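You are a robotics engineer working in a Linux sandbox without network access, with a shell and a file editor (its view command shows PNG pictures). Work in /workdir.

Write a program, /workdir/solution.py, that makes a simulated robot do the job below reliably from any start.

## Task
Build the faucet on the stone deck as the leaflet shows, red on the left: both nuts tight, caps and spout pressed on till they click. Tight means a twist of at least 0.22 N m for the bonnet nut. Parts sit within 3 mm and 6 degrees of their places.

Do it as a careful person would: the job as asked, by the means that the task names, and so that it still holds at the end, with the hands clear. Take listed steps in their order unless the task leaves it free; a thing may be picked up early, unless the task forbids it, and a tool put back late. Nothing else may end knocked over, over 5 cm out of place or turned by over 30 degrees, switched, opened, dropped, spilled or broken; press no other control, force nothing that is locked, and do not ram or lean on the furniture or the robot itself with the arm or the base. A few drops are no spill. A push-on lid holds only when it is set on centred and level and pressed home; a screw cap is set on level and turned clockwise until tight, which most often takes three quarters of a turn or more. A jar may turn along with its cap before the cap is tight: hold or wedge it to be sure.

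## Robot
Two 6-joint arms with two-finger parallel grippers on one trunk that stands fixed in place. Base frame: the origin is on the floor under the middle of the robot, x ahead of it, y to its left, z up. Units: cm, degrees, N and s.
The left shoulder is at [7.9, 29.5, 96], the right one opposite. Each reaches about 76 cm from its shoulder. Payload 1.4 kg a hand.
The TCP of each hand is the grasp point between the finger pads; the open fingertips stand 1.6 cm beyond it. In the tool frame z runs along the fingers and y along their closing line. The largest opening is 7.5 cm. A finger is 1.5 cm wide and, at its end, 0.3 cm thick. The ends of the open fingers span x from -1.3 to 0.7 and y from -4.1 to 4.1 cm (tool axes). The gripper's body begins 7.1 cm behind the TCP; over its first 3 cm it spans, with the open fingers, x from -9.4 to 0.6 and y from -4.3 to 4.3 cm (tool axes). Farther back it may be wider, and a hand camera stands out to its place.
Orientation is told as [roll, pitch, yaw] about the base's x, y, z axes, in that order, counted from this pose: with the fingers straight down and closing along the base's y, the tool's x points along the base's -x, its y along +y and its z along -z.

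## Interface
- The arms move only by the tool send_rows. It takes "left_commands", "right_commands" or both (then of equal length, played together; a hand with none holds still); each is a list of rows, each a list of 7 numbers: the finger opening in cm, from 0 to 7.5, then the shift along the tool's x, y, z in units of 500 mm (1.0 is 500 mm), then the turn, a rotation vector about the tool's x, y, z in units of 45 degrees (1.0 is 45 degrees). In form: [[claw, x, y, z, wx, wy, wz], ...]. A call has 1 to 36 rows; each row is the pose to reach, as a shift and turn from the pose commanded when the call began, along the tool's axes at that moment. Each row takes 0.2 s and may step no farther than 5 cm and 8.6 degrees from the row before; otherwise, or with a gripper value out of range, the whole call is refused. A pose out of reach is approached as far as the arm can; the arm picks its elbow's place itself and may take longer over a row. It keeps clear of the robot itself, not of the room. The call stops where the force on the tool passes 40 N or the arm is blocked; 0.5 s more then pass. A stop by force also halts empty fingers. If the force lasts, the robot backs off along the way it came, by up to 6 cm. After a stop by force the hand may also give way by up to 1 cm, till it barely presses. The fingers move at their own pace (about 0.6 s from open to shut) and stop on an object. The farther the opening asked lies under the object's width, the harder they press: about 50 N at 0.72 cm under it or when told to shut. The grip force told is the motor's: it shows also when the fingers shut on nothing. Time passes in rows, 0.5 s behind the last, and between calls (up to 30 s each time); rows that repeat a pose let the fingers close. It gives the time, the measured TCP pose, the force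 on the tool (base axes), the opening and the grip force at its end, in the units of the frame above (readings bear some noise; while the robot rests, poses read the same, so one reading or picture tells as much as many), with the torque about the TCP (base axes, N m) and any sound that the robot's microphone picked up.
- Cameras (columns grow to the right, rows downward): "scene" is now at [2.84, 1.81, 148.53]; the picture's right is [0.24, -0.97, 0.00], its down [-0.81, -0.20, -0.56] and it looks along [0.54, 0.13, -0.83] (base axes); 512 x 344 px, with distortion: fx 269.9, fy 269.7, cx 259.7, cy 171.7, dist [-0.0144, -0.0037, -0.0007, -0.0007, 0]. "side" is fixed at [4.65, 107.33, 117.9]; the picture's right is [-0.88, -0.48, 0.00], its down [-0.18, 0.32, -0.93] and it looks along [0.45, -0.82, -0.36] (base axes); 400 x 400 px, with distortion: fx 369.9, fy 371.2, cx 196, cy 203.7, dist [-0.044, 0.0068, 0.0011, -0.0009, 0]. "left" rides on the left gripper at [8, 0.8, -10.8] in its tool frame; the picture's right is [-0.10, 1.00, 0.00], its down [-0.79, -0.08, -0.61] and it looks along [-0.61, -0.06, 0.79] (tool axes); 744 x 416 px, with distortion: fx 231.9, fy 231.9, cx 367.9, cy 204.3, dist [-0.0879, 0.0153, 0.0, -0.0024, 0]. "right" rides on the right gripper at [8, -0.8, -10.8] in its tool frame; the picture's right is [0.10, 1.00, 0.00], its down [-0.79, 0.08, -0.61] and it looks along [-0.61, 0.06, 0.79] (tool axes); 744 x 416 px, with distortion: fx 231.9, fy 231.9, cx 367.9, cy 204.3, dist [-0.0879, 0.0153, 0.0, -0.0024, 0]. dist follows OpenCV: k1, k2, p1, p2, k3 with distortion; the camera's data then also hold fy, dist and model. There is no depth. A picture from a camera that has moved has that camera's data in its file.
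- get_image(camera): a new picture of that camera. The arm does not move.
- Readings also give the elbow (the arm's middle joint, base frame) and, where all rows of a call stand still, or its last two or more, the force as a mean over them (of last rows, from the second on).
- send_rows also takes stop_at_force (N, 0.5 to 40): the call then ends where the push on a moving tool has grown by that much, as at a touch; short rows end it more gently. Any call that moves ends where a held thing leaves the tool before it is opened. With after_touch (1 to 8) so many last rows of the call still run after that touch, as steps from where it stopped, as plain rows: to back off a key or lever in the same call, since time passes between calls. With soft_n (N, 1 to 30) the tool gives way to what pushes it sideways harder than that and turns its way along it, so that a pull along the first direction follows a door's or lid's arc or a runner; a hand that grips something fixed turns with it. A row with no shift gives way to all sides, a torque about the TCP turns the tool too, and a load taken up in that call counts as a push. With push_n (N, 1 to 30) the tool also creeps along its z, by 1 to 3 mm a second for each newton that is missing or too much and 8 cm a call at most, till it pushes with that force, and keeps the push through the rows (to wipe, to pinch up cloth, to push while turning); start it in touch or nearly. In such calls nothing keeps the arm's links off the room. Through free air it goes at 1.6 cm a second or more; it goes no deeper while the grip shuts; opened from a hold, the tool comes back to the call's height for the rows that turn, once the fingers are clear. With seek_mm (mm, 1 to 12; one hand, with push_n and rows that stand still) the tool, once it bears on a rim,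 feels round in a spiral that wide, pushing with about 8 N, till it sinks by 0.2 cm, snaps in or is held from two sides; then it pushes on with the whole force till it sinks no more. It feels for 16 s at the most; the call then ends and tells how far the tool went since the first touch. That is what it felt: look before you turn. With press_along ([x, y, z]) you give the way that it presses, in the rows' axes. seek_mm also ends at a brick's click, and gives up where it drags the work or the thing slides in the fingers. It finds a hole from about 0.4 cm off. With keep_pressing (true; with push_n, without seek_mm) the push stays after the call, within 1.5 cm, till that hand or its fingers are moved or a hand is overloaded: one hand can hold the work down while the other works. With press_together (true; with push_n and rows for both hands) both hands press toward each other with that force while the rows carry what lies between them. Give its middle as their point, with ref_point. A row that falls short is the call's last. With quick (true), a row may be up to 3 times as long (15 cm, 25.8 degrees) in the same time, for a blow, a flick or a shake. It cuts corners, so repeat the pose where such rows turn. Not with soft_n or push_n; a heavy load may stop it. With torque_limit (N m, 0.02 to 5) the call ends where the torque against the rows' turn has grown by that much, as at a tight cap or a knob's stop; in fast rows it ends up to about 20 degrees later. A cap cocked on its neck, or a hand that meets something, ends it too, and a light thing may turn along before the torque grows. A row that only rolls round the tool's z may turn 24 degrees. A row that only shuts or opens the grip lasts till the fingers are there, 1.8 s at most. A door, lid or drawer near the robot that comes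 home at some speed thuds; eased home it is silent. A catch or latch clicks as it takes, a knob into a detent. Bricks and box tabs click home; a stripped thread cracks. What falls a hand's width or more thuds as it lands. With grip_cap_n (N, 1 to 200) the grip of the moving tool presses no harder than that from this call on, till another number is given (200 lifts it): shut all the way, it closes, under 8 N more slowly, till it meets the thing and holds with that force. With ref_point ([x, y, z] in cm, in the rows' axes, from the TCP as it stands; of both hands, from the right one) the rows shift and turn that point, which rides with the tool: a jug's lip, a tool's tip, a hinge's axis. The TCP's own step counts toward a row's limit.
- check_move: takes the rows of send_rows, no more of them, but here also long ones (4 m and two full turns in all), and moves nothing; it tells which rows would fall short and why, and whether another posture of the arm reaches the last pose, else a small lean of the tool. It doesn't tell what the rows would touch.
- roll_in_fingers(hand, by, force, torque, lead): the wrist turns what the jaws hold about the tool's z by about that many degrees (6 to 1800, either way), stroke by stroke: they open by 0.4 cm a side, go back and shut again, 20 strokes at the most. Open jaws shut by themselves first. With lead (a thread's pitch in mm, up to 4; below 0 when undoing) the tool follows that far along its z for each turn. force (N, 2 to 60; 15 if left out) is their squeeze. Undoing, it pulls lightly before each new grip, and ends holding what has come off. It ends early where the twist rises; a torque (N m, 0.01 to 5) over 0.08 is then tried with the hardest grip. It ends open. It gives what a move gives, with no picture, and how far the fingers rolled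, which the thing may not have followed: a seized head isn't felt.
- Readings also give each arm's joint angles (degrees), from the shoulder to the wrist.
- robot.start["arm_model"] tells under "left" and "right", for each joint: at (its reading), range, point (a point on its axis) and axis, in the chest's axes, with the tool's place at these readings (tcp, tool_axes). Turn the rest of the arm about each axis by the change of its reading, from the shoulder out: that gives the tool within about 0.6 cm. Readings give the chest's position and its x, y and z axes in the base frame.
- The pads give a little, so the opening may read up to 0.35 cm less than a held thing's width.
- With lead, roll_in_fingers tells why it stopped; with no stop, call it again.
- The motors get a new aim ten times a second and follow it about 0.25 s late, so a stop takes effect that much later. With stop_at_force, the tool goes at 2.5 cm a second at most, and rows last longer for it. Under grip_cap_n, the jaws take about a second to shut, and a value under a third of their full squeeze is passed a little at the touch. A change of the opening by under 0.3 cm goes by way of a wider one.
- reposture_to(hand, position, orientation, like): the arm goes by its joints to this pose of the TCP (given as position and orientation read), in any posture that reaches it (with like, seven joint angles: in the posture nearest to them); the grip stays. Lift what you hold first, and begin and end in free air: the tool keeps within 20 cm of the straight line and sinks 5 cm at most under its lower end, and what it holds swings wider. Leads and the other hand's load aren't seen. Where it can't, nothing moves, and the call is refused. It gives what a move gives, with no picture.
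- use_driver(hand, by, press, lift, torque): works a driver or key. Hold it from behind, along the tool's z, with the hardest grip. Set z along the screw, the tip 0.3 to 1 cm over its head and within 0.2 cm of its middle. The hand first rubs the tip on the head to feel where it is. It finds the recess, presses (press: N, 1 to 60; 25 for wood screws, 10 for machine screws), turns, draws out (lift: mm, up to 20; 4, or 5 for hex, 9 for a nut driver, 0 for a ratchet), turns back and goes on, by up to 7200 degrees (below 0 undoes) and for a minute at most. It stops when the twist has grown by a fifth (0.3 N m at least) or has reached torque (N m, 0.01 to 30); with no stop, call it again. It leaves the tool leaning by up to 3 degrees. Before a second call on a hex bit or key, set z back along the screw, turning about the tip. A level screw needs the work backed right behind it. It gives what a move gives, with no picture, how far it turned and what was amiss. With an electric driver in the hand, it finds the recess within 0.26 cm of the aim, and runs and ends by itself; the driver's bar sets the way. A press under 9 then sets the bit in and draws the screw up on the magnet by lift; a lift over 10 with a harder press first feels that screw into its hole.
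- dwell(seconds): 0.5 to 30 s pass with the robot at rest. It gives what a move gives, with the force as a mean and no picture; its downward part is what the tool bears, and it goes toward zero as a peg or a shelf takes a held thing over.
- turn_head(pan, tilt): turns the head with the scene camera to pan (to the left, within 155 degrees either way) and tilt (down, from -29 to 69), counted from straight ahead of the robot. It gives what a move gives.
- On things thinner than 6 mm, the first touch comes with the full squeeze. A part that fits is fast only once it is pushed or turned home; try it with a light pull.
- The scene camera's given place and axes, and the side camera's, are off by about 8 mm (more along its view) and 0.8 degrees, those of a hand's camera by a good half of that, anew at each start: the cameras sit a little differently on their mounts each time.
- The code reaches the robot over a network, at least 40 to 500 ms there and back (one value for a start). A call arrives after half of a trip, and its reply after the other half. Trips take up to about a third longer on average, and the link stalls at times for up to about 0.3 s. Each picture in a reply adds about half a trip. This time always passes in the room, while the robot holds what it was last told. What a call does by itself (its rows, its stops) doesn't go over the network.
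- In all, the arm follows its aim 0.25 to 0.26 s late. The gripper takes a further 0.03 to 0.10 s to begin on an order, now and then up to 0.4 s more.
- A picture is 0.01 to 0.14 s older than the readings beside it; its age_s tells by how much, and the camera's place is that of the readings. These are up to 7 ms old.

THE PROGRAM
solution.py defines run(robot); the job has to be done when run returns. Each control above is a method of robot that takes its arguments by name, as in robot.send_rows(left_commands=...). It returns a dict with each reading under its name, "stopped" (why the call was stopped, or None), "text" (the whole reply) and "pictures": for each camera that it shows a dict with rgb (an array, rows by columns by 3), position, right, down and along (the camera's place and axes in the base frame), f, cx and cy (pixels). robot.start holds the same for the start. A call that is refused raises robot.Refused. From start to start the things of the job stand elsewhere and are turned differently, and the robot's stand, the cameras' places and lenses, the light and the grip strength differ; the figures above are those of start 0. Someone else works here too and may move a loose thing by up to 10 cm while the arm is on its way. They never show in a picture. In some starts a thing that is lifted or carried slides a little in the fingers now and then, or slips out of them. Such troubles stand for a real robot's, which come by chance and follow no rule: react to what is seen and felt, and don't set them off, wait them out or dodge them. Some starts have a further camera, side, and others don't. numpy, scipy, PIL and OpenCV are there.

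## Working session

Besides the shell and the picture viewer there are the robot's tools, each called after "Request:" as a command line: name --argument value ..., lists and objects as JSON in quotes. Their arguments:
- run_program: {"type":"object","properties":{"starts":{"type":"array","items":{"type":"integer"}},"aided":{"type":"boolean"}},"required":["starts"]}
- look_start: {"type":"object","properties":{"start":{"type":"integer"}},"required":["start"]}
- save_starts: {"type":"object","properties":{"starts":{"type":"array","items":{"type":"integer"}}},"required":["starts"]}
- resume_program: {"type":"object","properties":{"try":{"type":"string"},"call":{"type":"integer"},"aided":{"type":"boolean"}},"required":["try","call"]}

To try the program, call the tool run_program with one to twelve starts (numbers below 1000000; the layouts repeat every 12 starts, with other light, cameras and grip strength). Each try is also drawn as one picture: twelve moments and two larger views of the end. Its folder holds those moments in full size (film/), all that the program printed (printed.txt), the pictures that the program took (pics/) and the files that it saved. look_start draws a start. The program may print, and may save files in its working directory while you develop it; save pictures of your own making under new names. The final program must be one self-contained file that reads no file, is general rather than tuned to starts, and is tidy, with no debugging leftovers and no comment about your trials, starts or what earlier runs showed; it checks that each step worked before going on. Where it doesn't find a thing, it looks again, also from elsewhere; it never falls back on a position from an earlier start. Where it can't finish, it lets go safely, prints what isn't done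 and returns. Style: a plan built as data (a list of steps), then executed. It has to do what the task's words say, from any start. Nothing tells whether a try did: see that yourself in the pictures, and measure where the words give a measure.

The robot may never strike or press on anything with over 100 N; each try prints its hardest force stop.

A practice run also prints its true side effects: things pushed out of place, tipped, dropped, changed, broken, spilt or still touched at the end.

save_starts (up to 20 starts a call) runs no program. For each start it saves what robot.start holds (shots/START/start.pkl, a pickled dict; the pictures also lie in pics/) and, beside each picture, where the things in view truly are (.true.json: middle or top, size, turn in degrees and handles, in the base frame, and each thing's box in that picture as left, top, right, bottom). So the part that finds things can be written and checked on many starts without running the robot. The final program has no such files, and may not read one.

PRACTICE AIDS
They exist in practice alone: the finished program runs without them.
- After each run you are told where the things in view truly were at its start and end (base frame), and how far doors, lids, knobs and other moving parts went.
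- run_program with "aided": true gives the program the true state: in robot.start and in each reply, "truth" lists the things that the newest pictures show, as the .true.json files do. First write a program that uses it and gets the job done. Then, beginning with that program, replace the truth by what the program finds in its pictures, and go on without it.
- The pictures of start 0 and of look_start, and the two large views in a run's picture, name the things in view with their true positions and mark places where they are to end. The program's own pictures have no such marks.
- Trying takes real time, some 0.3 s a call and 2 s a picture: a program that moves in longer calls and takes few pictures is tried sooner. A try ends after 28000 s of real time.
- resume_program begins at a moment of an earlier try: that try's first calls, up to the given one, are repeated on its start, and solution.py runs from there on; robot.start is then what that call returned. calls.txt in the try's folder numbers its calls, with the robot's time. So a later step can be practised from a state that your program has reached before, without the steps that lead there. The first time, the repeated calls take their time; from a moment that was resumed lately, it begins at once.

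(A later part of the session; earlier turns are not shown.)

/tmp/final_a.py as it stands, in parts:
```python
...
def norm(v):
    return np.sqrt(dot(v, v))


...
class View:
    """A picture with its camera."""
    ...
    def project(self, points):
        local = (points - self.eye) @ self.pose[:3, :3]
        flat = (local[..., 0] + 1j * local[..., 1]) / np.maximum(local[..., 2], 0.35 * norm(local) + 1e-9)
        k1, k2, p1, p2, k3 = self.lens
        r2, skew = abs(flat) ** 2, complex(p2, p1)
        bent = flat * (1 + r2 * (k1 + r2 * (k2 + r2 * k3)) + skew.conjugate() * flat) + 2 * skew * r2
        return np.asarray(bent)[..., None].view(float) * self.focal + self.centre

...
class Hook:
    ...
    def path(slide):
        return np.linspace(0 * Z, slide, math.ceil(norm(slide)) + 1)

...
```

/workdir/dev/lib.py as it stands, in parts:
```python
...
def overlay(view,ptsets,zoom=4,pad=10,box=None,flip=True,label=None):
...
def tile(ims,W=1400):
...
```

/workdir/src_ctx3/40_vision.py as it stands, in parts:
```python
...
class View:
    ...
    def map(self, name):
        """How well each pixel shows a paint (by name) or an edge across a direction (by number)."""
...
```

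Request:
run_program --starts '[60,61,62,63,64,65,66,67,68,69,70,71]' --aided false

```text
start 60: the program ran to its end; ended at 1157 s after 652 calls; force stops 0; side effects: none; picture: runs/032_start60/film.png
truly, at the start (base frame, cm): faucet deck middle [57.0, 27.3, 80.2], turned -91.0 degrees; red cartridge middle [39.1, 35.2, 77.9], turned -78.0 degrees; tall handle base middle [34.8, 20.5, 76.3], turned -80.0 degrees; cross handle middle [35.1, 43.1, 75.3], turned -15.0 degrees; blue cartridge middle [51.3, -7.4, 78.3], turned 149.0 degrees; tall handle base middle [44.5, 20.8, 76.3], turned -56.0 degrees; cross handle middle [40.8, 3.6, 75.5], turned -77.0 degrees; spout gasket middle [60.0, 63.5, 75.5], turned -90.0 degrees; low spout base middle [50.0, 62.6, 75.4], turned -67.0 degrees; lift rod middle [45.5, -12.5, 79.1], turned -90.0 degrees; bonnet nut middle [52.5, 49.9, 75.3], turned 167.0 degrees; red index cap middle [40.4, 67.5, 75.1], turned -108.0 degrees; bonnet nut middle [53.5, 0.0, 75.3], turned -90.0 degrees; blue index cap middle [37.9, -15.4, 75.1], turned 168.0 degrees; gooseneck spout middle [57.3, -12.0, 81.4], turned -90.0 degrees; white rod cap middle [49.6, -22.3, 75.1], turned 43.0 degrees
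truly, at the end (base frame, cm): faucet deck middle [57.1, 27.3, 80.2], turned -91.0 degrees; red cartridge middle [56.3, 37.5, 84.5], turned -81.0 degrees; tall handle base middle [55.9, 17.1, 82.9], turned -98.0 degrees; cross handle middle [56.4, 37.5, 86.5], turned -91.0 degrees; blue cartridge middle [55.9, 17.2, 84.5], turned 172.0 degrees; tall handle base middle [56.4, 37.5, 82.9], turned -33.0 degrees; cross handle middle [55.9, 17.2, 86.5], turned -91.0 degrees; spout gasket middle [56.1, 27.3, 80.8], turned -128.0 degrees; low spout base middle [56.1, 27.3, 82.1], turned -107.0 degrees; lift rod middle [60.8, 27.2, 85.3], turned -41.0 degrees; bonnet nut middle [56.3, 37.5, 82.7], turned 92.0 degrees; red index cap middle [56.3, 37.5, 88.4], turned 175.0 degrees; bonnet nut middle [55.8, 17.2, 82.7], turned -87.0 degrees; blue index cap middle [55.9, 17.2, 88.4], turned -122.0 degrees; gooseneck spout middle [51.9, 27.3, 90.3], turned -90.0 degrees; white rod cap middle [60.8, 27.2, 90.1], turned 90.0 degrees
The faucet is built.

start 61: the program ran to its end; ended at 1598 s after 889 calls; force stops 0; side effects: none; picture: runs/032_start61/film.png
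truly, at the start (base frame, cm): faucet deck middle [61.8, 14.6, 80.2], turned -91.0 degrees; red cartridge middle [49.0, 19.3, 77.9], turned -17.0 degrees; tall handle base middle [45.8, 32.9, 76.3], turned -19.0 degrees; cross handle middle [49.2, 44.5, 75.5], turned -125.0 degrees; blue cartridge middle [47.7, 3.7, 77.9], turned -67.0 degrees; tall handle base middle [76.0, -6.3, 76.3], turned 151.0 degrees; cross handle middle [41.4, 19.1, 75.1], turned -104.0 degrees; spout gasket middle [63.6, 56.0, 75.5], turned -91.0 degrees; low spout base middle [41.6, 59.6, 75.4], turned 157.0 degrees; lift rod middle [50.5, -22.5, 79.1], turned -90.0 degrees; bonnet nut middle [56.9, 44.6, 75.3], turned -91.0 degrees; red index cap middle [54.3, 60.1, 75.1], turned 142.0 degrees; bonnet nut middle [52.6, -12.7, 75.3], turned -31.0 degrees; blue index cap middle [44.6, -21.9, 75.1], turned 35.0 degrees; gooseneck spout middle [62.3, -22.0, 81.4], turned -90.0 degrees; white rod cap middle [43.5, -37.3, 75.1], turned -94.0 degrees
truly, at the end (base frame, cm): faucet deck middle [60.8, 14.5, 80.2], turned -96.0 degrees; red cartridge middle [60.8, 24.7, 84.5], turned -12.0 degrees; tall handle base middle [60.8, 24.8, 82.9], turned -28.0 degrees; cross handle middle [60.8, 24.7, 86.5], turned 175.0 degrees; blue cartridge middle [58.8, 4.5, 84.5], turned -52.0 degrees; tall handle base middle [58.8, 4.5, 82.9], turned 153.0 degrees; cross handle middle [58.8, 4.4, 86.5], turned -96.0 degrees; spout gasket middle [59.8, 14.6, 80.8], turned -127.0 degrees; low spout base middle [59.8, 14.5, 82.1], turned 76.0 degrees; lift rod middle [64.5, 14.1, 85.3], turned -54.0 degrees; bonnet nut middle [60.8, 24.7, 82.7], turned -132.0 degrees; red index cap middle [60.8, 24.7,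 88.4], turned 50.0 degrees; bonnet nut middle [58.8, 4.5, 82.7], turned -35.0 degrees; blue index cap middle [58.8, 4.5, 88.4], turned 58.0 degrees; gooseneck spout middle [55.6, 14.5, 90.3], turned -89.0 degrees; white rod cap middle [64.5, 14.1, 90.1], turned -15.0 degrees
fit low base shank: the low base slipped out of the fingers
square spout shank: the spout does not turn into line
The faucet is built.

start 62: the program ran to its end; ended at 1398 s after 732 calls; force stops 0; side effects: none; picture: runs/032_start62/film.png
truly, at the start (base frame, cm): faucet deck middle [55.0, 16.0, 80.2], turned -90.0 degrees; red cartridge middle [64.7, 32.2, 77.9], turned 164.0 degrees; tall handle base middle [41.6, 47.8, 76.7], turned 19.0 degrees; cross handle middle [41.5, 33.6, 75.1], turned -163.0 degrees; blue cartridge middle [44.5, 15.2, 77.9], turned -170.0 degrees; tall handle base middle [46.3, -10.0, 76.7], turned -90.0 degrees; cross handle middle [36.1, -8.5, 75.5], turned -56.0 degrees; spout gasket middle [59.2, 57.0, 75.5], turned -90.0 degrees; low spout base middle [47.2, 60.2, 75.4], turned 38.0 degrees; lift rod middle [45.5, -22.5, 79.1], turned -90.0 degrees; bonnet nut middle [54.1, 46.2, 75.3], turned 8.0 degrees; red index cap middle [40.8, 59.1, 75.1], turned 105.0 degrees; bonnet nut middle [46.4, -16.6, 75.3], turned -34.0 degrees; blue index cap middle [31.3, -18.3, 74.8], turned 2.0 degrees; gooseneck spout middle [57.3, -22.0, 81.4], turned -90.0 degrees; white rod cap middle [35.2, -23.7, 75.5], turned -110.0 degrees
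truly, at the end (base frame, cm): faucet deck middle [55.0, 16.0, 80.2], turned -90.0 degrees; red cartridge middle [54.1, 26.1, 84.5], turned 145.0 degrees; tall handle base middle [54.1, 26.1, 82.9], turned -17.0 degrees; cross handle middle [54.1, 26.1, 86.5], turned -179.0 degrees; blue cartridge middle [54.1, 5.8, 84.5], turned 178.0 degrees; tall handle base middle [54.1, 5.8, 82.9], turned -64.0 degrees; cross handle middle [54.0, 5.7, 86.5], turned -1.0 degrees; spout gasket middle [54.1, 16.0, 80.8], turned -131.0 degrees; low spout base middle [54.1, 16.0, 82.1], turned -43.0 degrees; lift rod middle [58.9, 16.0, 85.3], turned -56.0 degrees; bonnet nut middle [54.0, 26.1, 82.7], turned -36.0 degrees; red index cap middle [54.1, 26.1, 88.4], turned 61.0 degrees; bonnet nut middle [54.0, 5.8, 82.7], turned -16.0 degrees; blue index cap middle [54.1, 5.8, 88.4], turned 22.0 degrees; gooseneck spout middle [49.9, 16.0, 90.3], turned -91.0 degrees; white rod cap middle [58.9, 16.0, 90.1], turned -78.0 degrees
fit cross handle hot: the cross handle is not where it was
fit white rod cap guide: the white rod cap does not go on
fit white rod cap guide: the white rod cap does not go on
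fit white rod cap guide: the white rod cap does not go on
The faucet is built.

start 63: the program ran to its end; ended at 1356 s after 729 calls; force stops 0; side effects: none; picture: runs/032_start63/film.png
truly, at the start (base frame, cm): faucet deck middle [55.0, 26.0, 80.2], turned -90.0 degrees; red cartridge middle [66.1, 25.4, 77.9], turned 153.0 degrees; tall handle base middle [40.5, 29.5, 76.3], turned 157.0 degrees; cross handle middle [38.4, 59.4, 75.5], turned 149.0 degrees; blue cartridge middle [59.8, -23.1, 77.9], turned 97.0 degrees; tall handle base middle [37.3, 11.4, 76.3], turned 6.0 degrees; cross handle middle [40.8, -26.4, 75.1], turned 37.0 degrees; spout gasket middle [60.0, 63.5, 75.5], turned -90.0 degrees; low spout base middle [43.7, 72.9, 75.1], turned -53.0 degrees; lift rod middle [45.5, -12.5, 79.1], turned -90.0 degrees; bonnet nut middle [49.1, 55.9, 75.3], turned -131.0 degrees; red index cap middle [35.4, 68.4, 75.1], turned 150.0 degrees; bonnet nut middle [56.9, -4.1, 75.3], turned 95.0 degrees; blue index cap middle [46.7, -8.0, 75.1], turned 152.0 degrees; gooseneck spout middle [57.3, -12.0, 81.4], turned -90.0 degrees; white rod cap middle [35.1, -11.5, 75.5], turned -132.0 degrees
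truly, at the end (base frame, cm): faucet deck middle [55.0, 26.0, 80.2], turned -90.0 degrees; red cartridge middle [54.1, 36.1, 84.5], turned 175.0 degrees; tall handle base middle [54.1, 36.2, 82.9], turned 166.0 degrees; cross handle middle [54.0, 36.1, 86.5], turned 91.0 degrees; blue cartridge middle [54.1, 15.8, 84.5], turned 154.0 degrees; tall handle base middle [54.0, 15.8, 82.9], turned 20.0 degrees; cross handle middle [54.1, 15.8, 86.5], turned 90.0 degrees; spout gasket middle [54.1, 26.0, 80.8], turned -124.0 degrees; low spout base middle [54.1, 26.0, 82.1], turned -122.0 degrees; lift rod middle [58.7, 26.0, 85.4], turned -45.0 degrees; bonnet nut middle [54.0, 36.1, 82.7], turned -166.0 degrees; red index cap middle [54.1, 36.1, 88.4], turned 108.0 degrees; bonnet nut middle [54.0, 15.8, 82.7], turned 94.0 degrees; blue index cap middle [54.1, 15.8, 88.4], turned -174.0 degrees; gooseneck spout middle [49.9, 26.0, 90.3], turned -90.0 degrees; white rod cap middle [58.5, 26.0, 90.1], turned -61.0 degrees
fit cross handle cold: the cross handle does not come up with the hand
fit cross handle cold: the cross handle does not come up with the hand
fit red index cap hot: the red index cap does not go on
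The faucet is built.

start 64: the program ran to its end; ended at 1405 s after 716 calls; force stops 0; side effects: none; picture: runs/032_start64/film.png
truly, at the start (base frame, cm): faucet deck middle [56.3, 16.8, 80.2], turned -87.0 degrees; red cartridge middle [70.3, 50.3, 77.9], turned 102.0 degrees; tall handle base middle [42.0, 17.8, 76.3], turned -28.0 degrees; cross handle middle [40.9, 55.2, 75.5], turned 148.0 degrees; blue cartridge middle [70.1, -15.1, 77.9], turned -106.0 degrees; tall handle base middle [32.9, 28.9, 76.3], turned 19.0 degrees; cross handle middle [37.0, 2.3, 75.1], turned -60.0 degrees; spout gasket middle [60.0, 53.5, 75.5], turned -90.0 degrees; low spout base middle [51.9, 56.7, 75.4], turned 141.0 degrees; lift rod middle [45.5, -22.5, 79.1], turned -90.0 degrees; bonnet nut middle [53.1, 46.9, 75.3], turned 126.0 degrees; red index cap middle [40.9, 64.0, 74.8], turned 173.0 degrees; bonnet nut middle [52.2, -16.5, 75.3], turned -135.0 degrees; blue index cap middle [38.5, -18.7, 75.1], turned -90.0 degrees; gooseneck spout middle [57.3, -22.0, 81.4], turned -90.0 degrees; white rod cap middle [34.4, -32.3, 75.1], turned 163.0 degrees
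truly, at the end (base frame, cm): faucet deck middle [56.3, 16.8, 80.2], turned -87.0 degrees; red cartridge middle [54.9, 26.9, 84.5], turned 67.0 degrees; tall handle base middle [55.8, 6.7, 82.9], turned -40.0 degrees; cross handle middle [54.9, 26.9, 86.5], turned 94.0 degrees; blue cartridge middle [55.8, 6.7, 84.5], turned -70.0 degrees; tall handle base middle [54.9, 26.9, 82.9], turned -7.0 degrees; cross handle middle [55.8, 6.7, 86.5], turned 2.0 degrees; spout gasket middle [55.4, 16.8, 80.8], turned -113.0 degrees; low spout base middle [55.4, 16.8, 82.1], turned 69.0 degrees; lift rod middle [60.1, 17.1, 85.3], turned -50.0 degrees; bonnet nut middle [54.8, 26.9, 82.7], turned 91.0 degrees; red index cap middle [54.9, 26.9, 88.4], turned 124.0 degrees; bonnet nut middle [55.8, 6.6, 82.7], turned -130.0 degrees; blue index cap middle [55.8, 6.7, 88.4], turned -88.0 degrees; gooseneck spout middle [51.2, 16.5, 90.3], turned -86.0 degrees; white rod cap middle [60.1, 17.1, 90.1], turned -146.0 degrees
fit blue index cap cold: the blue index cap is not where it was
fit lift rod guide: the deck is not where it was
The faucet is built.

start 65: the program ran to its end; ended at 1342 s after 770 calls; force stops 0; side effects: none; picture: runs/032_start65/film.png
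truly, at the start (base frame, cm): faucet deck middle [50.6, 24.7, 80.2], turned 150.0 degrees; red cartridge middle [63.8, 45.8, 78.3], turned 90.0 degrees; tall handle base middle [46.3, 47.0, 76.7], turned -90.0 degrees; cross handle middle [37.9, 60.1, 75.5], turned -6.0 degrees; blue cartridge middle [64.2, 6.6, 77.9], turned 84.0 degrees; tall handle base middle [39.5, -27.9, 76.3], turned -72.0 degrees; cross handle middle [43.6, -0.7, 75.5], turned -9.0 degrees; spout gasket middle [60.0, 58.5, 75.5], turned -90.0 degrees; low spout base middle [48.6, 58.1, 75.4], turned -61.0 degrees; lift rod middle [45.8, -15.9, 79.1], turned -91.0 degrees; bonnet nut middle [54.4, 48.2, 75.3], turned -62.0 degrees; red index cap middle [50.4, 71.9, 74.8], turned 149.0 degrees; bonnet nut middle [56.8, -0.9, 75.3], turned 99.0 degrees; blue index cap middle [42.7, -10.8, 75.1], turned -179.0 degrees; gooseneck spout middle [57.6, -15.6, 81.4], turned -91.0 degrees; white rod cap middle [31.8, -12.4, 75.1], turned 110.0 degrees
truly, at the end (base frame, cm): faucet deck middle [50.7, 24.7, 80.2], turned 150.0 degrees; red cartridge middle [60.1, 20.5, 84.5], turned 67.0 degrees; tall handle base middle [42.3, 30.7, 82.9], turned -112.0 degrees; cross handle middle [42.3, 30.7, 86.5], turned -30.0 degrees; blue cartridge middle [42.3, 30.6, 84.5], turned 71.0 degrees; tall handle base middle [60.1, 20.5, 82.9], turned -28.0 degrees; cross handle middle [60.1, 20.5, 86.5], turned 60.0 degrees; spout gasket middle [51.1, 25.6, 80.8], turned -75.0 degrees; low spout base middle [51.2, 25.6, 82.1], turned -80.0 degrees; lift rod middle [48.7, 21.3, 85.4], turned -56.0 degrees; bonnet nut middle [42.3, 30.6, 82.7], turned -75.0 degrees; red index cap middle [60.1, 20.5, 88.4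], turned 84.0 degrees; bonnet nut middle [60.0, 20.5, 82.7], turned 122.0 degrees; blue index cap middle [42.3, 30.6, 88.4], turned -131.0 degrees; gooseneck spout middle [53.3, 29.1, 90.3], turned 148.0 degrees; white rod cap middle [48.7, 21.1, 90.1], turned 153.0 degrees
fit bonnet nut cold: the bonnet nut is not where it was
The faucet is built.

start 66: the program ran to its end; ended at 1339 s after 666 calls; force stops 0; side effects: none; picture: runs/032_start66/film.png
truly, at the start (base frame, cm): faucet deck middle [53.8, 8.1, 80.2], turned -92.0 degrees; red cartridge middle [32.0, 48.6, 78.3], turned 73.0 degrees; tall handle base middle [33.1, 17.4, 76.3], turned 135.0 degrees; cross handle middle [58.2, 30.8, 75.6], turned -152.0 degrees; blue cartridge middle [58.0, -24.6, 78.3], turned 41.0 degrees; tall handle base middle [34.3, -19.7, 76.7], turned -10.0 degrees; cross handle middle [33.4, 6.3, 75.1], turned -66.0 degrees; spout gasket middle [55.0, 43.5, 75.5], turned -90.0 degrees; low spout base middle [40.3, 45.6, 75.4], turned 10.0 degrees; lift rod middle [40.9, -32.4, 79.1], turned -91.0 degrees; bonnet nut middle [45.0, 37.0, 75.3], turned 37.0 degrees; red index cap middle [39.1, 55.3, 74.8], turned -152.0 degrees; bonnet nut middle [51.2, -22.3, 75.3], turned -138.0 degrees; blue index cap middle [44.8, -26.2, 75.1], turned 102.0 degrees; gooseneck spout middle [52.8, -32.1, 81.4], turned -91.0 degrees; white rod cap middle [47.8, -41.6, 75.1], turned -178.0 degrees
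truly, at the end (base frame, cm): faucet deck middle [53.9, 8.1, 80.2], turned -92.0 degrees; red cartridge middle [53.2, 18.2, 84.5], turned 21.0 degrees; tall handle base middle [53.2, 18.3, 82.9], turned 137.0 degrees; cross handle middle [53.2, 18.3, 86.5], turned -93.0 degrees; blue cartridge middle [52.6, -2.0, 84.5], turned 65.0 degrees; tall handle base middle [52.6, -2.0, 82.9], turned -43.0 degrees; cross handle middle [52.6, -2.0, 86.5], turned -91.0 degrees; spout gasket middle [52.9, 8.1, 80.8], turned -117.0 degrees; low spout base middle [52.9, 8.1, 82.1], turned -43.0 degrees; lift rod middle [57.7, 8.0, 85.3], turned -14.0 degrees; bonnet nut middle [53.2, 18.3, 82.7], turned -3.0 degrees; red index cap middle [53.2, 18.2, 88.4], turned 155.0 degrees; bonnet nut middle [52.5, -2.0, 82.7], turned -130.0 degrees; blue index cap middle [52.6, -2.0, 88.4], turned 133.0 degrees; gooseneck spout middle [48.7, 8.2, 90.3], turned -92.0 degrees; white rod cap middle [57.7, 8.0, 90.1], turned -128.0 degrees
fit tall base hot: the tall base does not come up with the hand
The faucet is built.

start 67: the program ran to its end; ended at 1778 s after 1022 calls; force stops 0; side effects: none; picture: runs/032_start67/film.png
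truly, at the start (base frame, cm): faucet deck middle [55.9, 13.1, 80.2], turned -92.0 degrees; red cartridge middle [32.6, 27.2, 77.9], turned 116.0 degrees; tall handle base middle [50.1, 46.5, 76.7], turned -13.0 degrees; cross handle middle [43.0, 15.5, 75.1], turned -176.0 degrees; blue cartridge middle [75.9, -16.2, 77.9], turned 42.0 degrees; tall handle base middle [47.7, -41.2, 76.3], turned 93.0 degrees; cross handle middle [34.4, 20.3, 75.1], turned 0.0 degrees; spout gasket middle [59.5, 50.2, 75.5], turned -88.0 degrees; low spout base middle [37.9, 39.8, 75.4], turned -3.0 degrees; lift rod middle [44.9, -25.9, 79.1], turned -88.0 degrees; bonnet nut middle [50.9, 37.6, 75.3], turned 69.0 degrees; red index cap middle [38.5, 53.7, 75.1], turned 150.0 degrees; bonnet nut middle [52.4, -13.1, 75.3], turned -88.0 degrees; blue index cap middle [48.7, -19.3, 75.1], turned 117.0 degrees; gooseneck spout middle [56.7, -25.0, 81.4], turned -88.0 degrees; white rod cap middle [34.5, -24.9, 75.5], turned 14.0 degrees
truly, at the end (base frame, cm): faucet deck middle [55.9, 13.1, 80.2], turned -92.0 degrees; red cartridge middle [55.3, 23.4, 84.5], turned 119.0 degrees; tall handle base middle [55.3, 23.4, 82.9], turned -38.0 degrees; cross handle middle [54.5, 3.1, 86.5], turned 177.0 degrees; blue cartridge middle [54.5, 3.1, 84.5], turned 72.0 degrees; tall handle base middle [54.5, 3.0, 82.9], turned 144.0 degrees; cross handle middle [55.2, 23.4, 86.5], turned -2.0 degrees; spout gasket middle [54.9, 13.1, 80.8], turned -117.0 degrees; low spout base middle [55.0, 13.2, 82.1], turned -29.0 degrees; lift rod middle [59.7, 13.0, 85.3], turned -39.0 degrees; bonnet nut middle [55.3, 23.3, 82.7], turned 42.0 degrees; red index cap middle [55.3, 23.4, 88.4],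 turned 58.0 degrees; bonnet nut middle [54.5, 3.0, 82.7], turned -87.0 degrees; blue index cap middle [54.5, 3.1, 88.4], turned 149.0 degrees; gooseneck spout middle [58.7, -23.9, 77.8], turned -98.0 degrees; white rod cap middle [59.7, 13.0, 90.1], turned 110.0 degrees
fit white rod cap guide: the white rod cap does not go on
fit white rod cap guide: the white rod cap does not go on
fit white rod cap guide: the white rod cap does not go on
fit spout shank: the spout does not go on
fit spout shank: the spout does not go on
fit spout shank: the spout does not go on
fit spout shank: the spout does not go on
fit spout shank: the spout does not go on
fit spout shank: the spout does not go on
fit spout shank: the spout does not go on
fit spout shank: the spout does not go on
Not done: fit spout shank; square spout shank; press_home spout shank; inspect; square cross handle hot; square cross handle cold; square spout shank; press_home red index cap hot; press_home blue index cap cold; press_home white rod cap guide; press_home spout shank

start 68: the program ran to its end; ended at 1422 s after 687 calls; force stops 0; side effects: none; picture: runs/032_start68/film.png
truly, at the start (base frame, cm): faucet deck middle [53.6, 10.4, 80.2], turned -94.0 degrees; red cartridge middle [42.6, 22.4, 77.9], turned 172.0 degrees; tall handle base middle [44.7, 34.0, 76.7], turned -18.0 degrees; cross handle middle [64.5, 39.1, 75.5], turned 160.0 degrees; blue cartridge middle [64.5, 4.4, 77.9], turned -29.0 degrees; tall handle base middle [35.3, -28.1, 76.7], turned 158.0 degrees; cross handle middle [34.7, 2.8, 75.1], turned -162.0 degrees; spout gasket middle [60.0, 48.5, 75.5], turned -90.0 degrees; low spout base middle [40.1, 58.8, 75.1], turned 58.0 degrees; lift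 rod middle [43.6, -26.9, 79.1], turned -92.0 degrees; bonnet nut middle [56.1, 35.1, 75.3], turned 147.0 degrees; red index cap middle [35.9, 48.2, 75.1], turned -166.0 degrees; bonnet nut middle [53.8, -11.7, 75.3], turned -94.0 degrees; blue index cap middle [44.8, -23.2, 75.1], turned 54.0 degrees; gooseneck spout middle [55.4, -26.7, 81.4], turned -92.0 degrees; white rod cap middle [36.0, -36.9, 75.1], turned -6.0 degrees
truly, at the end (base frame, cm): faucet deck middle [53.6, 10.4, 80.2], turned -94.0 degrees; red cartridge middle [53.3, 20.6, 84.5], turned 170.0 degrees; tall handle base middle [53.4, 20.5, 82.9], turned -37.0 degrees; cross handle middle [53.3, 20.6, 86.5], turned 176.0 degrees; blue cartridge middle [52.0, 0.3, 84.5], turned -51.0 degrees; tall handle base middle [52.1, 0.3, 82.9], turned -126.0 degrees; cross handle middle [52.0, 0.3, 86.5], turned -94.0 degrees; spout gasket middle [52.7, 10.4, 80.8], turned -123.0 degrees; low spout base middle [52.7, 10.4, 82.1], turned -9.0 degrees; lift rod middle [57.5, 10.2, 85.3], turned -54.0 degrees; red index cap middle [53.3, 20.6, 88.4], turned 172.0 degrees; bonnet nut middle [52.0, 0.3, 82.7], turned -140.0 degrees; blue index cap middle [52.0, 0.3, 88.4], turned 151.0 degrees; gooseneck spout middle [48.5, 10.7, 90.3], turned -93.0 degrees; white rod cap middle [57.5, 10.2, 90.1], turned 101.0 degrees; blue valve tray middle [50.0, 43.0, 74.9], turned -90.0 degrees
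The faucet is built.

start 69: the program ran to its end; ended at 1342 s after 717 calls; force stops 0; side effects: none; picture: runs/032_start69/film.png
truly, at the start (base frame, cm): faucet deck middle [66.1, 6.7, 80.2], turned -85.0 degrees; red cartridge middle [51.5, 15.7, 77.9], turned -14.0 degrees; tall handle base middle [48.7, 7.5, 76.3], turned -118.0 degrees; cross handle middle [47.7, 24.5, 75.1], turned -105.0 degrees; blue cartridge middle [45.3, -29.1, 77.9], turned 76.0 degrees; tall handle base middle [53.4, -44.1, 76.3], turned -72.0 degrees; cross handle middle [45.9, -12.7, 75.2], turned 45.0 degrees; spout gasket middle [69.0, 46.4, 75.5], turned -93.0 degrees; low spout base middle [55.0, 32.9, 75.4], turned -1.0 degrees; lift rod middle [58.0, -32.5, 79.1], turned -89.0 degrees; bonnet nut middle [62.6, 31.6, 75.3], turned 179.0 degrees; red index cap middle [53.5, 44.4, 75.1], turned 43.0 degrees; bonnet nut middle [61.2, -22.7, 75.3], turned 168.0 degrees; blue index cap middle [50.9, -28.9, 75.1], turned -89.0 degrees; gooseneck spout middle [69.8, -31.8, 81.4], turned -89.0 degrees; white rod cap middle [45.6, -44.5, 75.1], turned 151.0 degrees
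truly, at the end (base frame, cm): faucet deck middle [66.3, 6.7, 80.2], turned -85.0 degrees; red cartridge middle [64.4, 16.7, 84.5], turned -6.0 degrees; tall handle base middle [64.4, 16.7, 82.9], turned -108.0 degrees; cross handle middle [64.5, 16.8, 86.5], turned -85.0 degrees; blue cartridge middle [66.1, -3.5, 84.5], turned 126.0 degrees; tall handle base middle [66.2, -3.6, 82.9], turned -21.0 degrees; cross handle middle [66.2, -3.5, 86.5], turned 5.0 degrees; spout gasket middle [65.3, 6.6, 80.8], turned -117.0 degrees; low spout base middle [65.3, 6.6, 82.1], turned -74.0 degrees; lift rod middle [70.0, 7.0, 85.3], turned -60.0 degrees; red index cap middle [64.4, 16.7, 88.4], turned 19.0 degrees; bonnet nut middle [66.1, -3.5, 82.7], turned 160.0 degrees; blue index cap middle [66.1, -3.5, 88.4], turned -63.0 degrees; gooseneck spout middle [61.2, 6.3, 90.3], turned -86.0 degrees; white rod cap middle [70.0, 7.0, 90.1], turned -174.0 degrees
The faucet is built.

start 70: the program ran to its end; ended at 1473 s after 700 calls; force stops 0; side effects: none; picture: runs/032_start70/film.png
truly, at the start (base frame, cm): faucet deck middle [52.5, 17.6, 80.2], turned -85.0 degrees; red cartridge middle [50.1, 63.2, 77.9], turned 125.0 degrees; tall handle base middle [36.9, 28.0, 76.3], turned 0.0 degrees; cross handle middle [63.6, 45.7, 75.3], turned 30.0 degrees; blue cartridge middle [29.3, -33.2, 77.9], turned -51.0 degrees; tall handle base middle [35.8, 18.8, 76.3], turned 9.0 degrees; cross handle middle [33.1, 5.7, 75.1], turned -53.0 degrees; spout gasket middle [55.0, 53.5, 75.5], turned -90.0 degrees; low spout base middle [39.1, 53.9, 75.4], turned 12.0 degrees; lift rod middle [40.5, -22.5, 79.1], turned -90.0 degrees; bonnet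 nut middle [45.6, 39.4, 75.3], turned -75.0 degrees; red index cap middle [32.3, 63.7, 74.8], turned -54.0 degrees; bonnet nut middle [47.4, -13.1, 75.3], turned -7.0 degrees; blue index cap middle [42.0, -18.9, 75.1], turned 76.0 degrees; gooseneck spout middle [52.3, -22.0, 81.4], turned -90.0 degrees; white rod cap middle [44.1, -32.5, 75.1], turned 162.0 degrees
truly, at the end (base frame, cm): faucet deck middle [52.4, 17.6, 80.2], turned -85.0 degrees; red cartridge middle [50.6, 27.6, 84.5], turned 82.0 degrees; tall handle base middle [50.6, 27.7, 82.9], turned -1.0 degrees; cross handle middle [50.6, 27.6, 86.5], turned 4.0 degrees; blue cartridge middle [52.4, 7.4, 84.5], turned -11.0 degrees; tall handle base middle [52.4, 7.4, 82.9], turned -17.0 degrees; cross handle middle [52.4, 7.4, 86.5], turned 4.0 degrees; spout gasket middle [51.5, 17.5, 80.8], turned -122.0 degrees; low spout base middle [51.5, 17.5, 82.1], turned -30.0 degrees; lift rod middle [56.2, 17.9, 85.3], turned -55.0 degrees; bonnet nut middle [50.5, 27.6, 82.7], turned -153.0 degrees; red index cap middle [50.6, 27.6, 88.4], turned -108.0 degrees; bonnet nut middle [52.3, 7.4, 82.7], turned 0.0 degrees; blue index cap middle [52.4, 7.4, 88.4], turned 114.0 degrees; gooseneck spout middle [47.4, 17.1, 90.3], turned -84.0 degrees; white rod cap middle [56.2, 17.9, 90.1], turned -116.0 degrees
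fit bonnet nut cold: the bonnet nut does not come up with the hand
The faucet is built.

start 71: the program ran to its end; ended at 1611 s after 777 calls; force stops 0; side effects: none; picture: runs/032_start71/film.png
truly, at the start (base frame, cm): faucet deck middle [56.9, 15.2, 80.2], turned -93.0 degrees; red cartridge middle [41.9, 19.5, 77.9], turned -143.0 degrees; tall handle base middle [50.1, 50.8, 76.7], turned 142.0 degrees; cross handle middle [40.0, 30.7, 75.1], turned -29.0 degrees; blue cartridge middle [50.3, -33.2, 77.9], turned -138.0 degrees; tall handle base middle [71.2, 13.6, 76.3], turned -104.0 degrees; cross handle middle [43.2, 11.9, 75.1], turned 92.0 degrees; spout gasket middle [65.0, 53.5, 75.5], turned -90.0 degrees; low spout base middle [77.1, 51.8, 75.1], turned -6.0 degrees; lift rod middle [50.5, -22.5, 79.1], turned -90.0 degrees; bonnet nut middle [61.8, 40.6, 75.3], turned 120.0 degrees; red index cap middle [42.6, 43.7, 75.1], turned -37.0 degrees; bonnet nut middle [59.0, -6.6, 75.3], turned 41.0 degrees; blue index cap middle [52.4, -15.6, 75.1], turned -112.0 degrees; gooseneck spout middle [62.3, -22.0, 81.4], turned -90.0 degrees; white rod cap middle [38.0, -21.7, 75.1], turned 36.0 degrees
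truly, at the end (base frame, cm): faucet deck middle [56.9, 15.2, 80.2], turned -93.0 degrees; red cartridge middle [56.6, 25.4, 84.5], turned -134.0 degrees; tall handle base middle [56.5, 25.4, 82.9], turned 112.0 degrees; cross handle middle [56.5, 25.4, 86.5], turned -4.0 degrees; tall handle base middle [55.4, 5.2, 82.9], turned -89.0 degrees; cross handle middle [55.4, 5.2, 86.5], turned 87.0 degrees; spout gasket middle [55.9, 15.3, 80.8], turned -123.0 degrees; low spout base middle [56.0, 15.3, 82.1], turned -42.0 degrees; lift rod middle [60.8, 14.9, 85.4], turned -54.0 degrees; bonnet nut middle [56.5, 25.4, 82.7], turned 74.0 degrees; red index cap middle [56.6, 25.4, 88.4], turned -65.0 degrees; bonnet nut middle [55.3, 5.1, 82.7], turned -2.0 degrees; blue index cap middle [55.4, 5.2, 88.4], turned -86.0 degrees; gooseneck spout middle [51.8, 15.5, 90.3], turned -93.0 degrees; white rod cap middle [60.9, 14.7, 90.1], turned 32.0 degrees; blue valve tray middle [55.0, 48.0, 74.9], turned -90.0 degrees
fit bonnet nut hot: the bonnet nut is not where it was
fit tall base hot: the tall base slipped out of the fingers
fit low base shank: the low base does not go on
The faucet is built.
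```

```bash
cd /workdir; ls runs/032_start67 runs/032_start67/film; ls runs/032_start67/pics | wc -l; ls runs/032_start67/pics | tail -6; sed -n '700,712p' runs/032_start67/calls.txt | cut -c1-260; cat runs/032_start67/pics/$(ls runs/032_start67/pics | tail -2 | head -1) | head -c 600
```

```text
runs/032_start67:
calls.txt
film
film.png
pics
printed.txt
solution.py

runs/032_start67/film:
00_0s.png
01_34s.png
02_100s.png
03_219s.png
04_306s.png
05_428s.png
06_610s.png
07_840s.png
08_1090s.png
09_1359s.png
10_1589s.png
11_1778s.png
546
993_left.json
993_left.png
996_left.json
996_left.png
998_left.json
998_left.png
700 1388.4 s get_image
701 1392.0 s send_rows
702 1392.1 s get_image
703 1394.3 s send_rows
704 1394.5 s get_image
705 1395.6 s send_rows
706 1396.6 s send_rows
707 1397.6 s send_rows
708 1398.7 s send_rows
709 1399.6 s send_rows
710 1401.8 s send_rows
711 1403.5 s send_rows
712 1405.1 s send_rows
{"position": [51.45, 34.27, 94.96], "right": [0.558, 0.8248, 0.092], "down": [-0.0963, -0.0458, 0.9943], "along": [0.8243, -0.5637, 0.0538], "f": 231.9, "cx": 367.9, "cy": 204.3, "fy": 231.9, "dist": [-0.0879, 0.0153, 0.0, -0.0024, 0], "model": "radial", "age_s": 0.028}
```

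View /workdir/runs/032_start67/film.png

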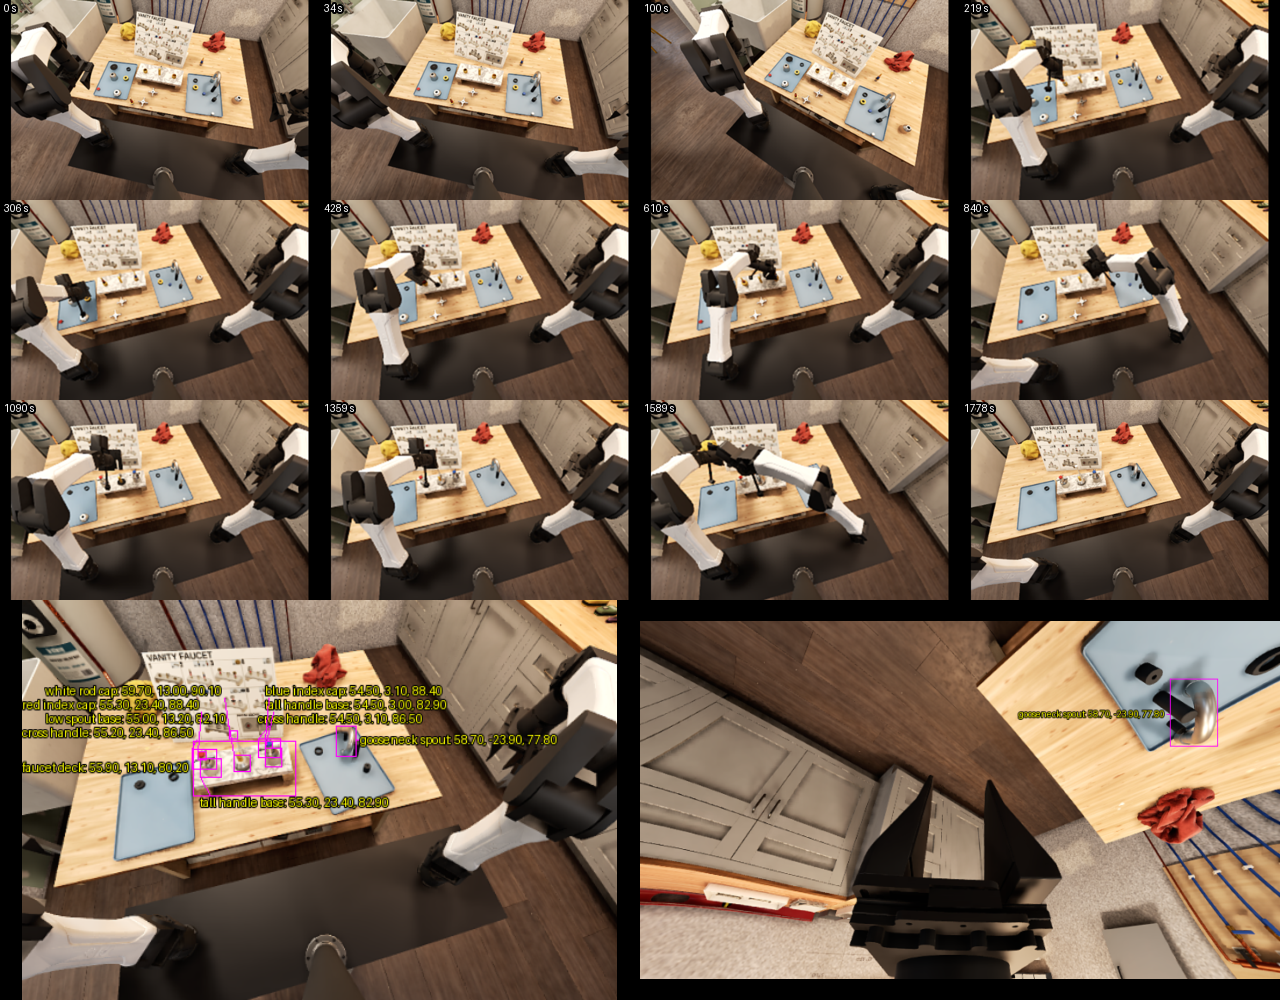

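```bash
cd /workdir; ls runs/032_start67/pics | grep png | sed 's/.png//' | sort -n | tail -125 | tr '\n' ' '; echo; awk 'NR>=770' runs/032_start67/calls.txt | awk '{printf "%s%s ", $1, substr($4,1,1)}' | fold -w 220
```

```text
791_right 795_left 798_left 800_left 802_left 804_left 806_left 808_left 810_left 812_left 814_left 816_left 818_left 820_left 822_left 824_left 826_left 828_left 830_left 832_left 834_left 836_left 838_left 840_left 842_left 844_left 848_right 852_left 854_left 856_left 858_left 860_left 862_left 864_left 866_left 868_left 870_left 872_left 874_left 876_left 878_left 880_left 882_left 884_left 886_left 889_right 893_left 895_left 897_left 899_left 901_left 903_left 905_left 907_left 909_left 911_left 913_left 915_left 917_left 920_right 925_left 927_left 929_left 931_left 933_left 935_left 937_left 939_left 941_left 943_left 945_left 947_left 950_right 954_left 956_left 958_left 960_left 962_left 964_left 966_left 968_left 970_left 972_left 974_left 976_left 978_left 981_right 985_left 987_left 989_left 991_left 993_left 996_left 998_left 1000_left 1003_right 1007_left 1009_left 1011_left 1013_left 1015_left 1017_left 1019_left 1021_left 1023_left 1025_left 1027_left 1029_left 1031_left 1033_left 1036_right 1040_left 1042_left 1044_left 1046_left 1048_left 1050_left 1052_left 1054_left 1056_left 1058_left 1060_left 1062_left 1064_left 1067_right 
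770s 771g 772s 773g 774s 775g 776s 777g 778s 779g 780s 781g 782s 783g 784s 785g 786s 787g 788s 789g 790s 791g 792s 793g 794s 795s 796g 797s 798s 799s 800g 801s 802g 803s 804g 805s 806g 807s 808g 809s 810g 811s 812g 813s 
814g 815s 816g 817s 818g 819s 820g 821s 822g 823s 824g 825s 826g 827s 828g 829s 830g 831s 832g 833s 834g 835s 836s 837g 838s 839s 840s 841g 842s 843g 844s 845g 846s 847g 848s 849g 850s 851g 852s 853g 854s 855g 856s 857g 
858s 859g 860s 861g 862s 863g 864s 865g 866s 867s 868g 869s 870s 871s 872g 873s 874g 875s 876g 877s 878g 879s 880g 881s 882g 883s 884g 885s 886g 887s 888g 889s 890g 891s 892g 893s 894g 895s 896s 897g 898s 899s 900s 901g 
902s 903g 904s 905g 906s 907g 908s 909g 910s 911g 912s 913g 914s 915g 916s 917g 918s 919g 920s 921g 922s 923g 924s 925g 926s 927s 928g 929s 930s 931s 932g 933s 934g 935s 936g 937s 938g 939s 940g 941s 942g 943s 944g 945s 
946g 947s 948s 949g 950s 951s 952s 953g 954s 955g 956s 957g 958s 959g 960s 961g 962s 963g 964s 965g 966s 967g 968s 969g 970s 971g 972s 973g 974s 975g 976s 977g 978s 979g 980s 981s 982g 983s 984s 985s 986g 987s 988g 989s 
990g 991s 992g 993s 994g 995s 996g 997s 998g 999s 1000g 1001s 1002g 1003s 1004g 1005s 1006g 1007s 1008g 1009s 1010g 1011s 1012s 1013g 1014s 1015s 1016r 1017s 1018s 1019s 1020s 1021s 1022s 
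```

```bash
cd /workdir; cat > dev/f2.py <<'EOF'
from lib import *
run, mode = sys.argv[1], sys.argv[2]
ims = []
for n in sys.argv[3:]:
    f = glob.glob(f'/workdir/runs/{run}/pics/{n}_*.png')[0]; p = json.load(open(f[:-4] + '.json')); p['rgb'] = cv2.imread(f)[..., ::-1]; v = View(p)
    x, y, z, r = map(float, mode.split(','))
    c = v.project(np.array([[x, y, z]]))[0]; px = r / norm(v.eye - (x, y, z)) * 232
    px = min(px, 200)
    im = overlay(v, [], 330 / (2 * px), box=(c[0] - px, c[1] - px, c[0] + px, c[1] + px), flip=p['down'][2] > 0, label=os.path.basename(f)[:-4])
    ims.append(im)
cv2.imwrite('/tmp/a.png', tile(ims))
EOF
cd dev; python3 f2.py 032_start67 55,13,89,9 791 795 798 804 810 816 822 830 844 848 854 886
```

```text
(no output)
```

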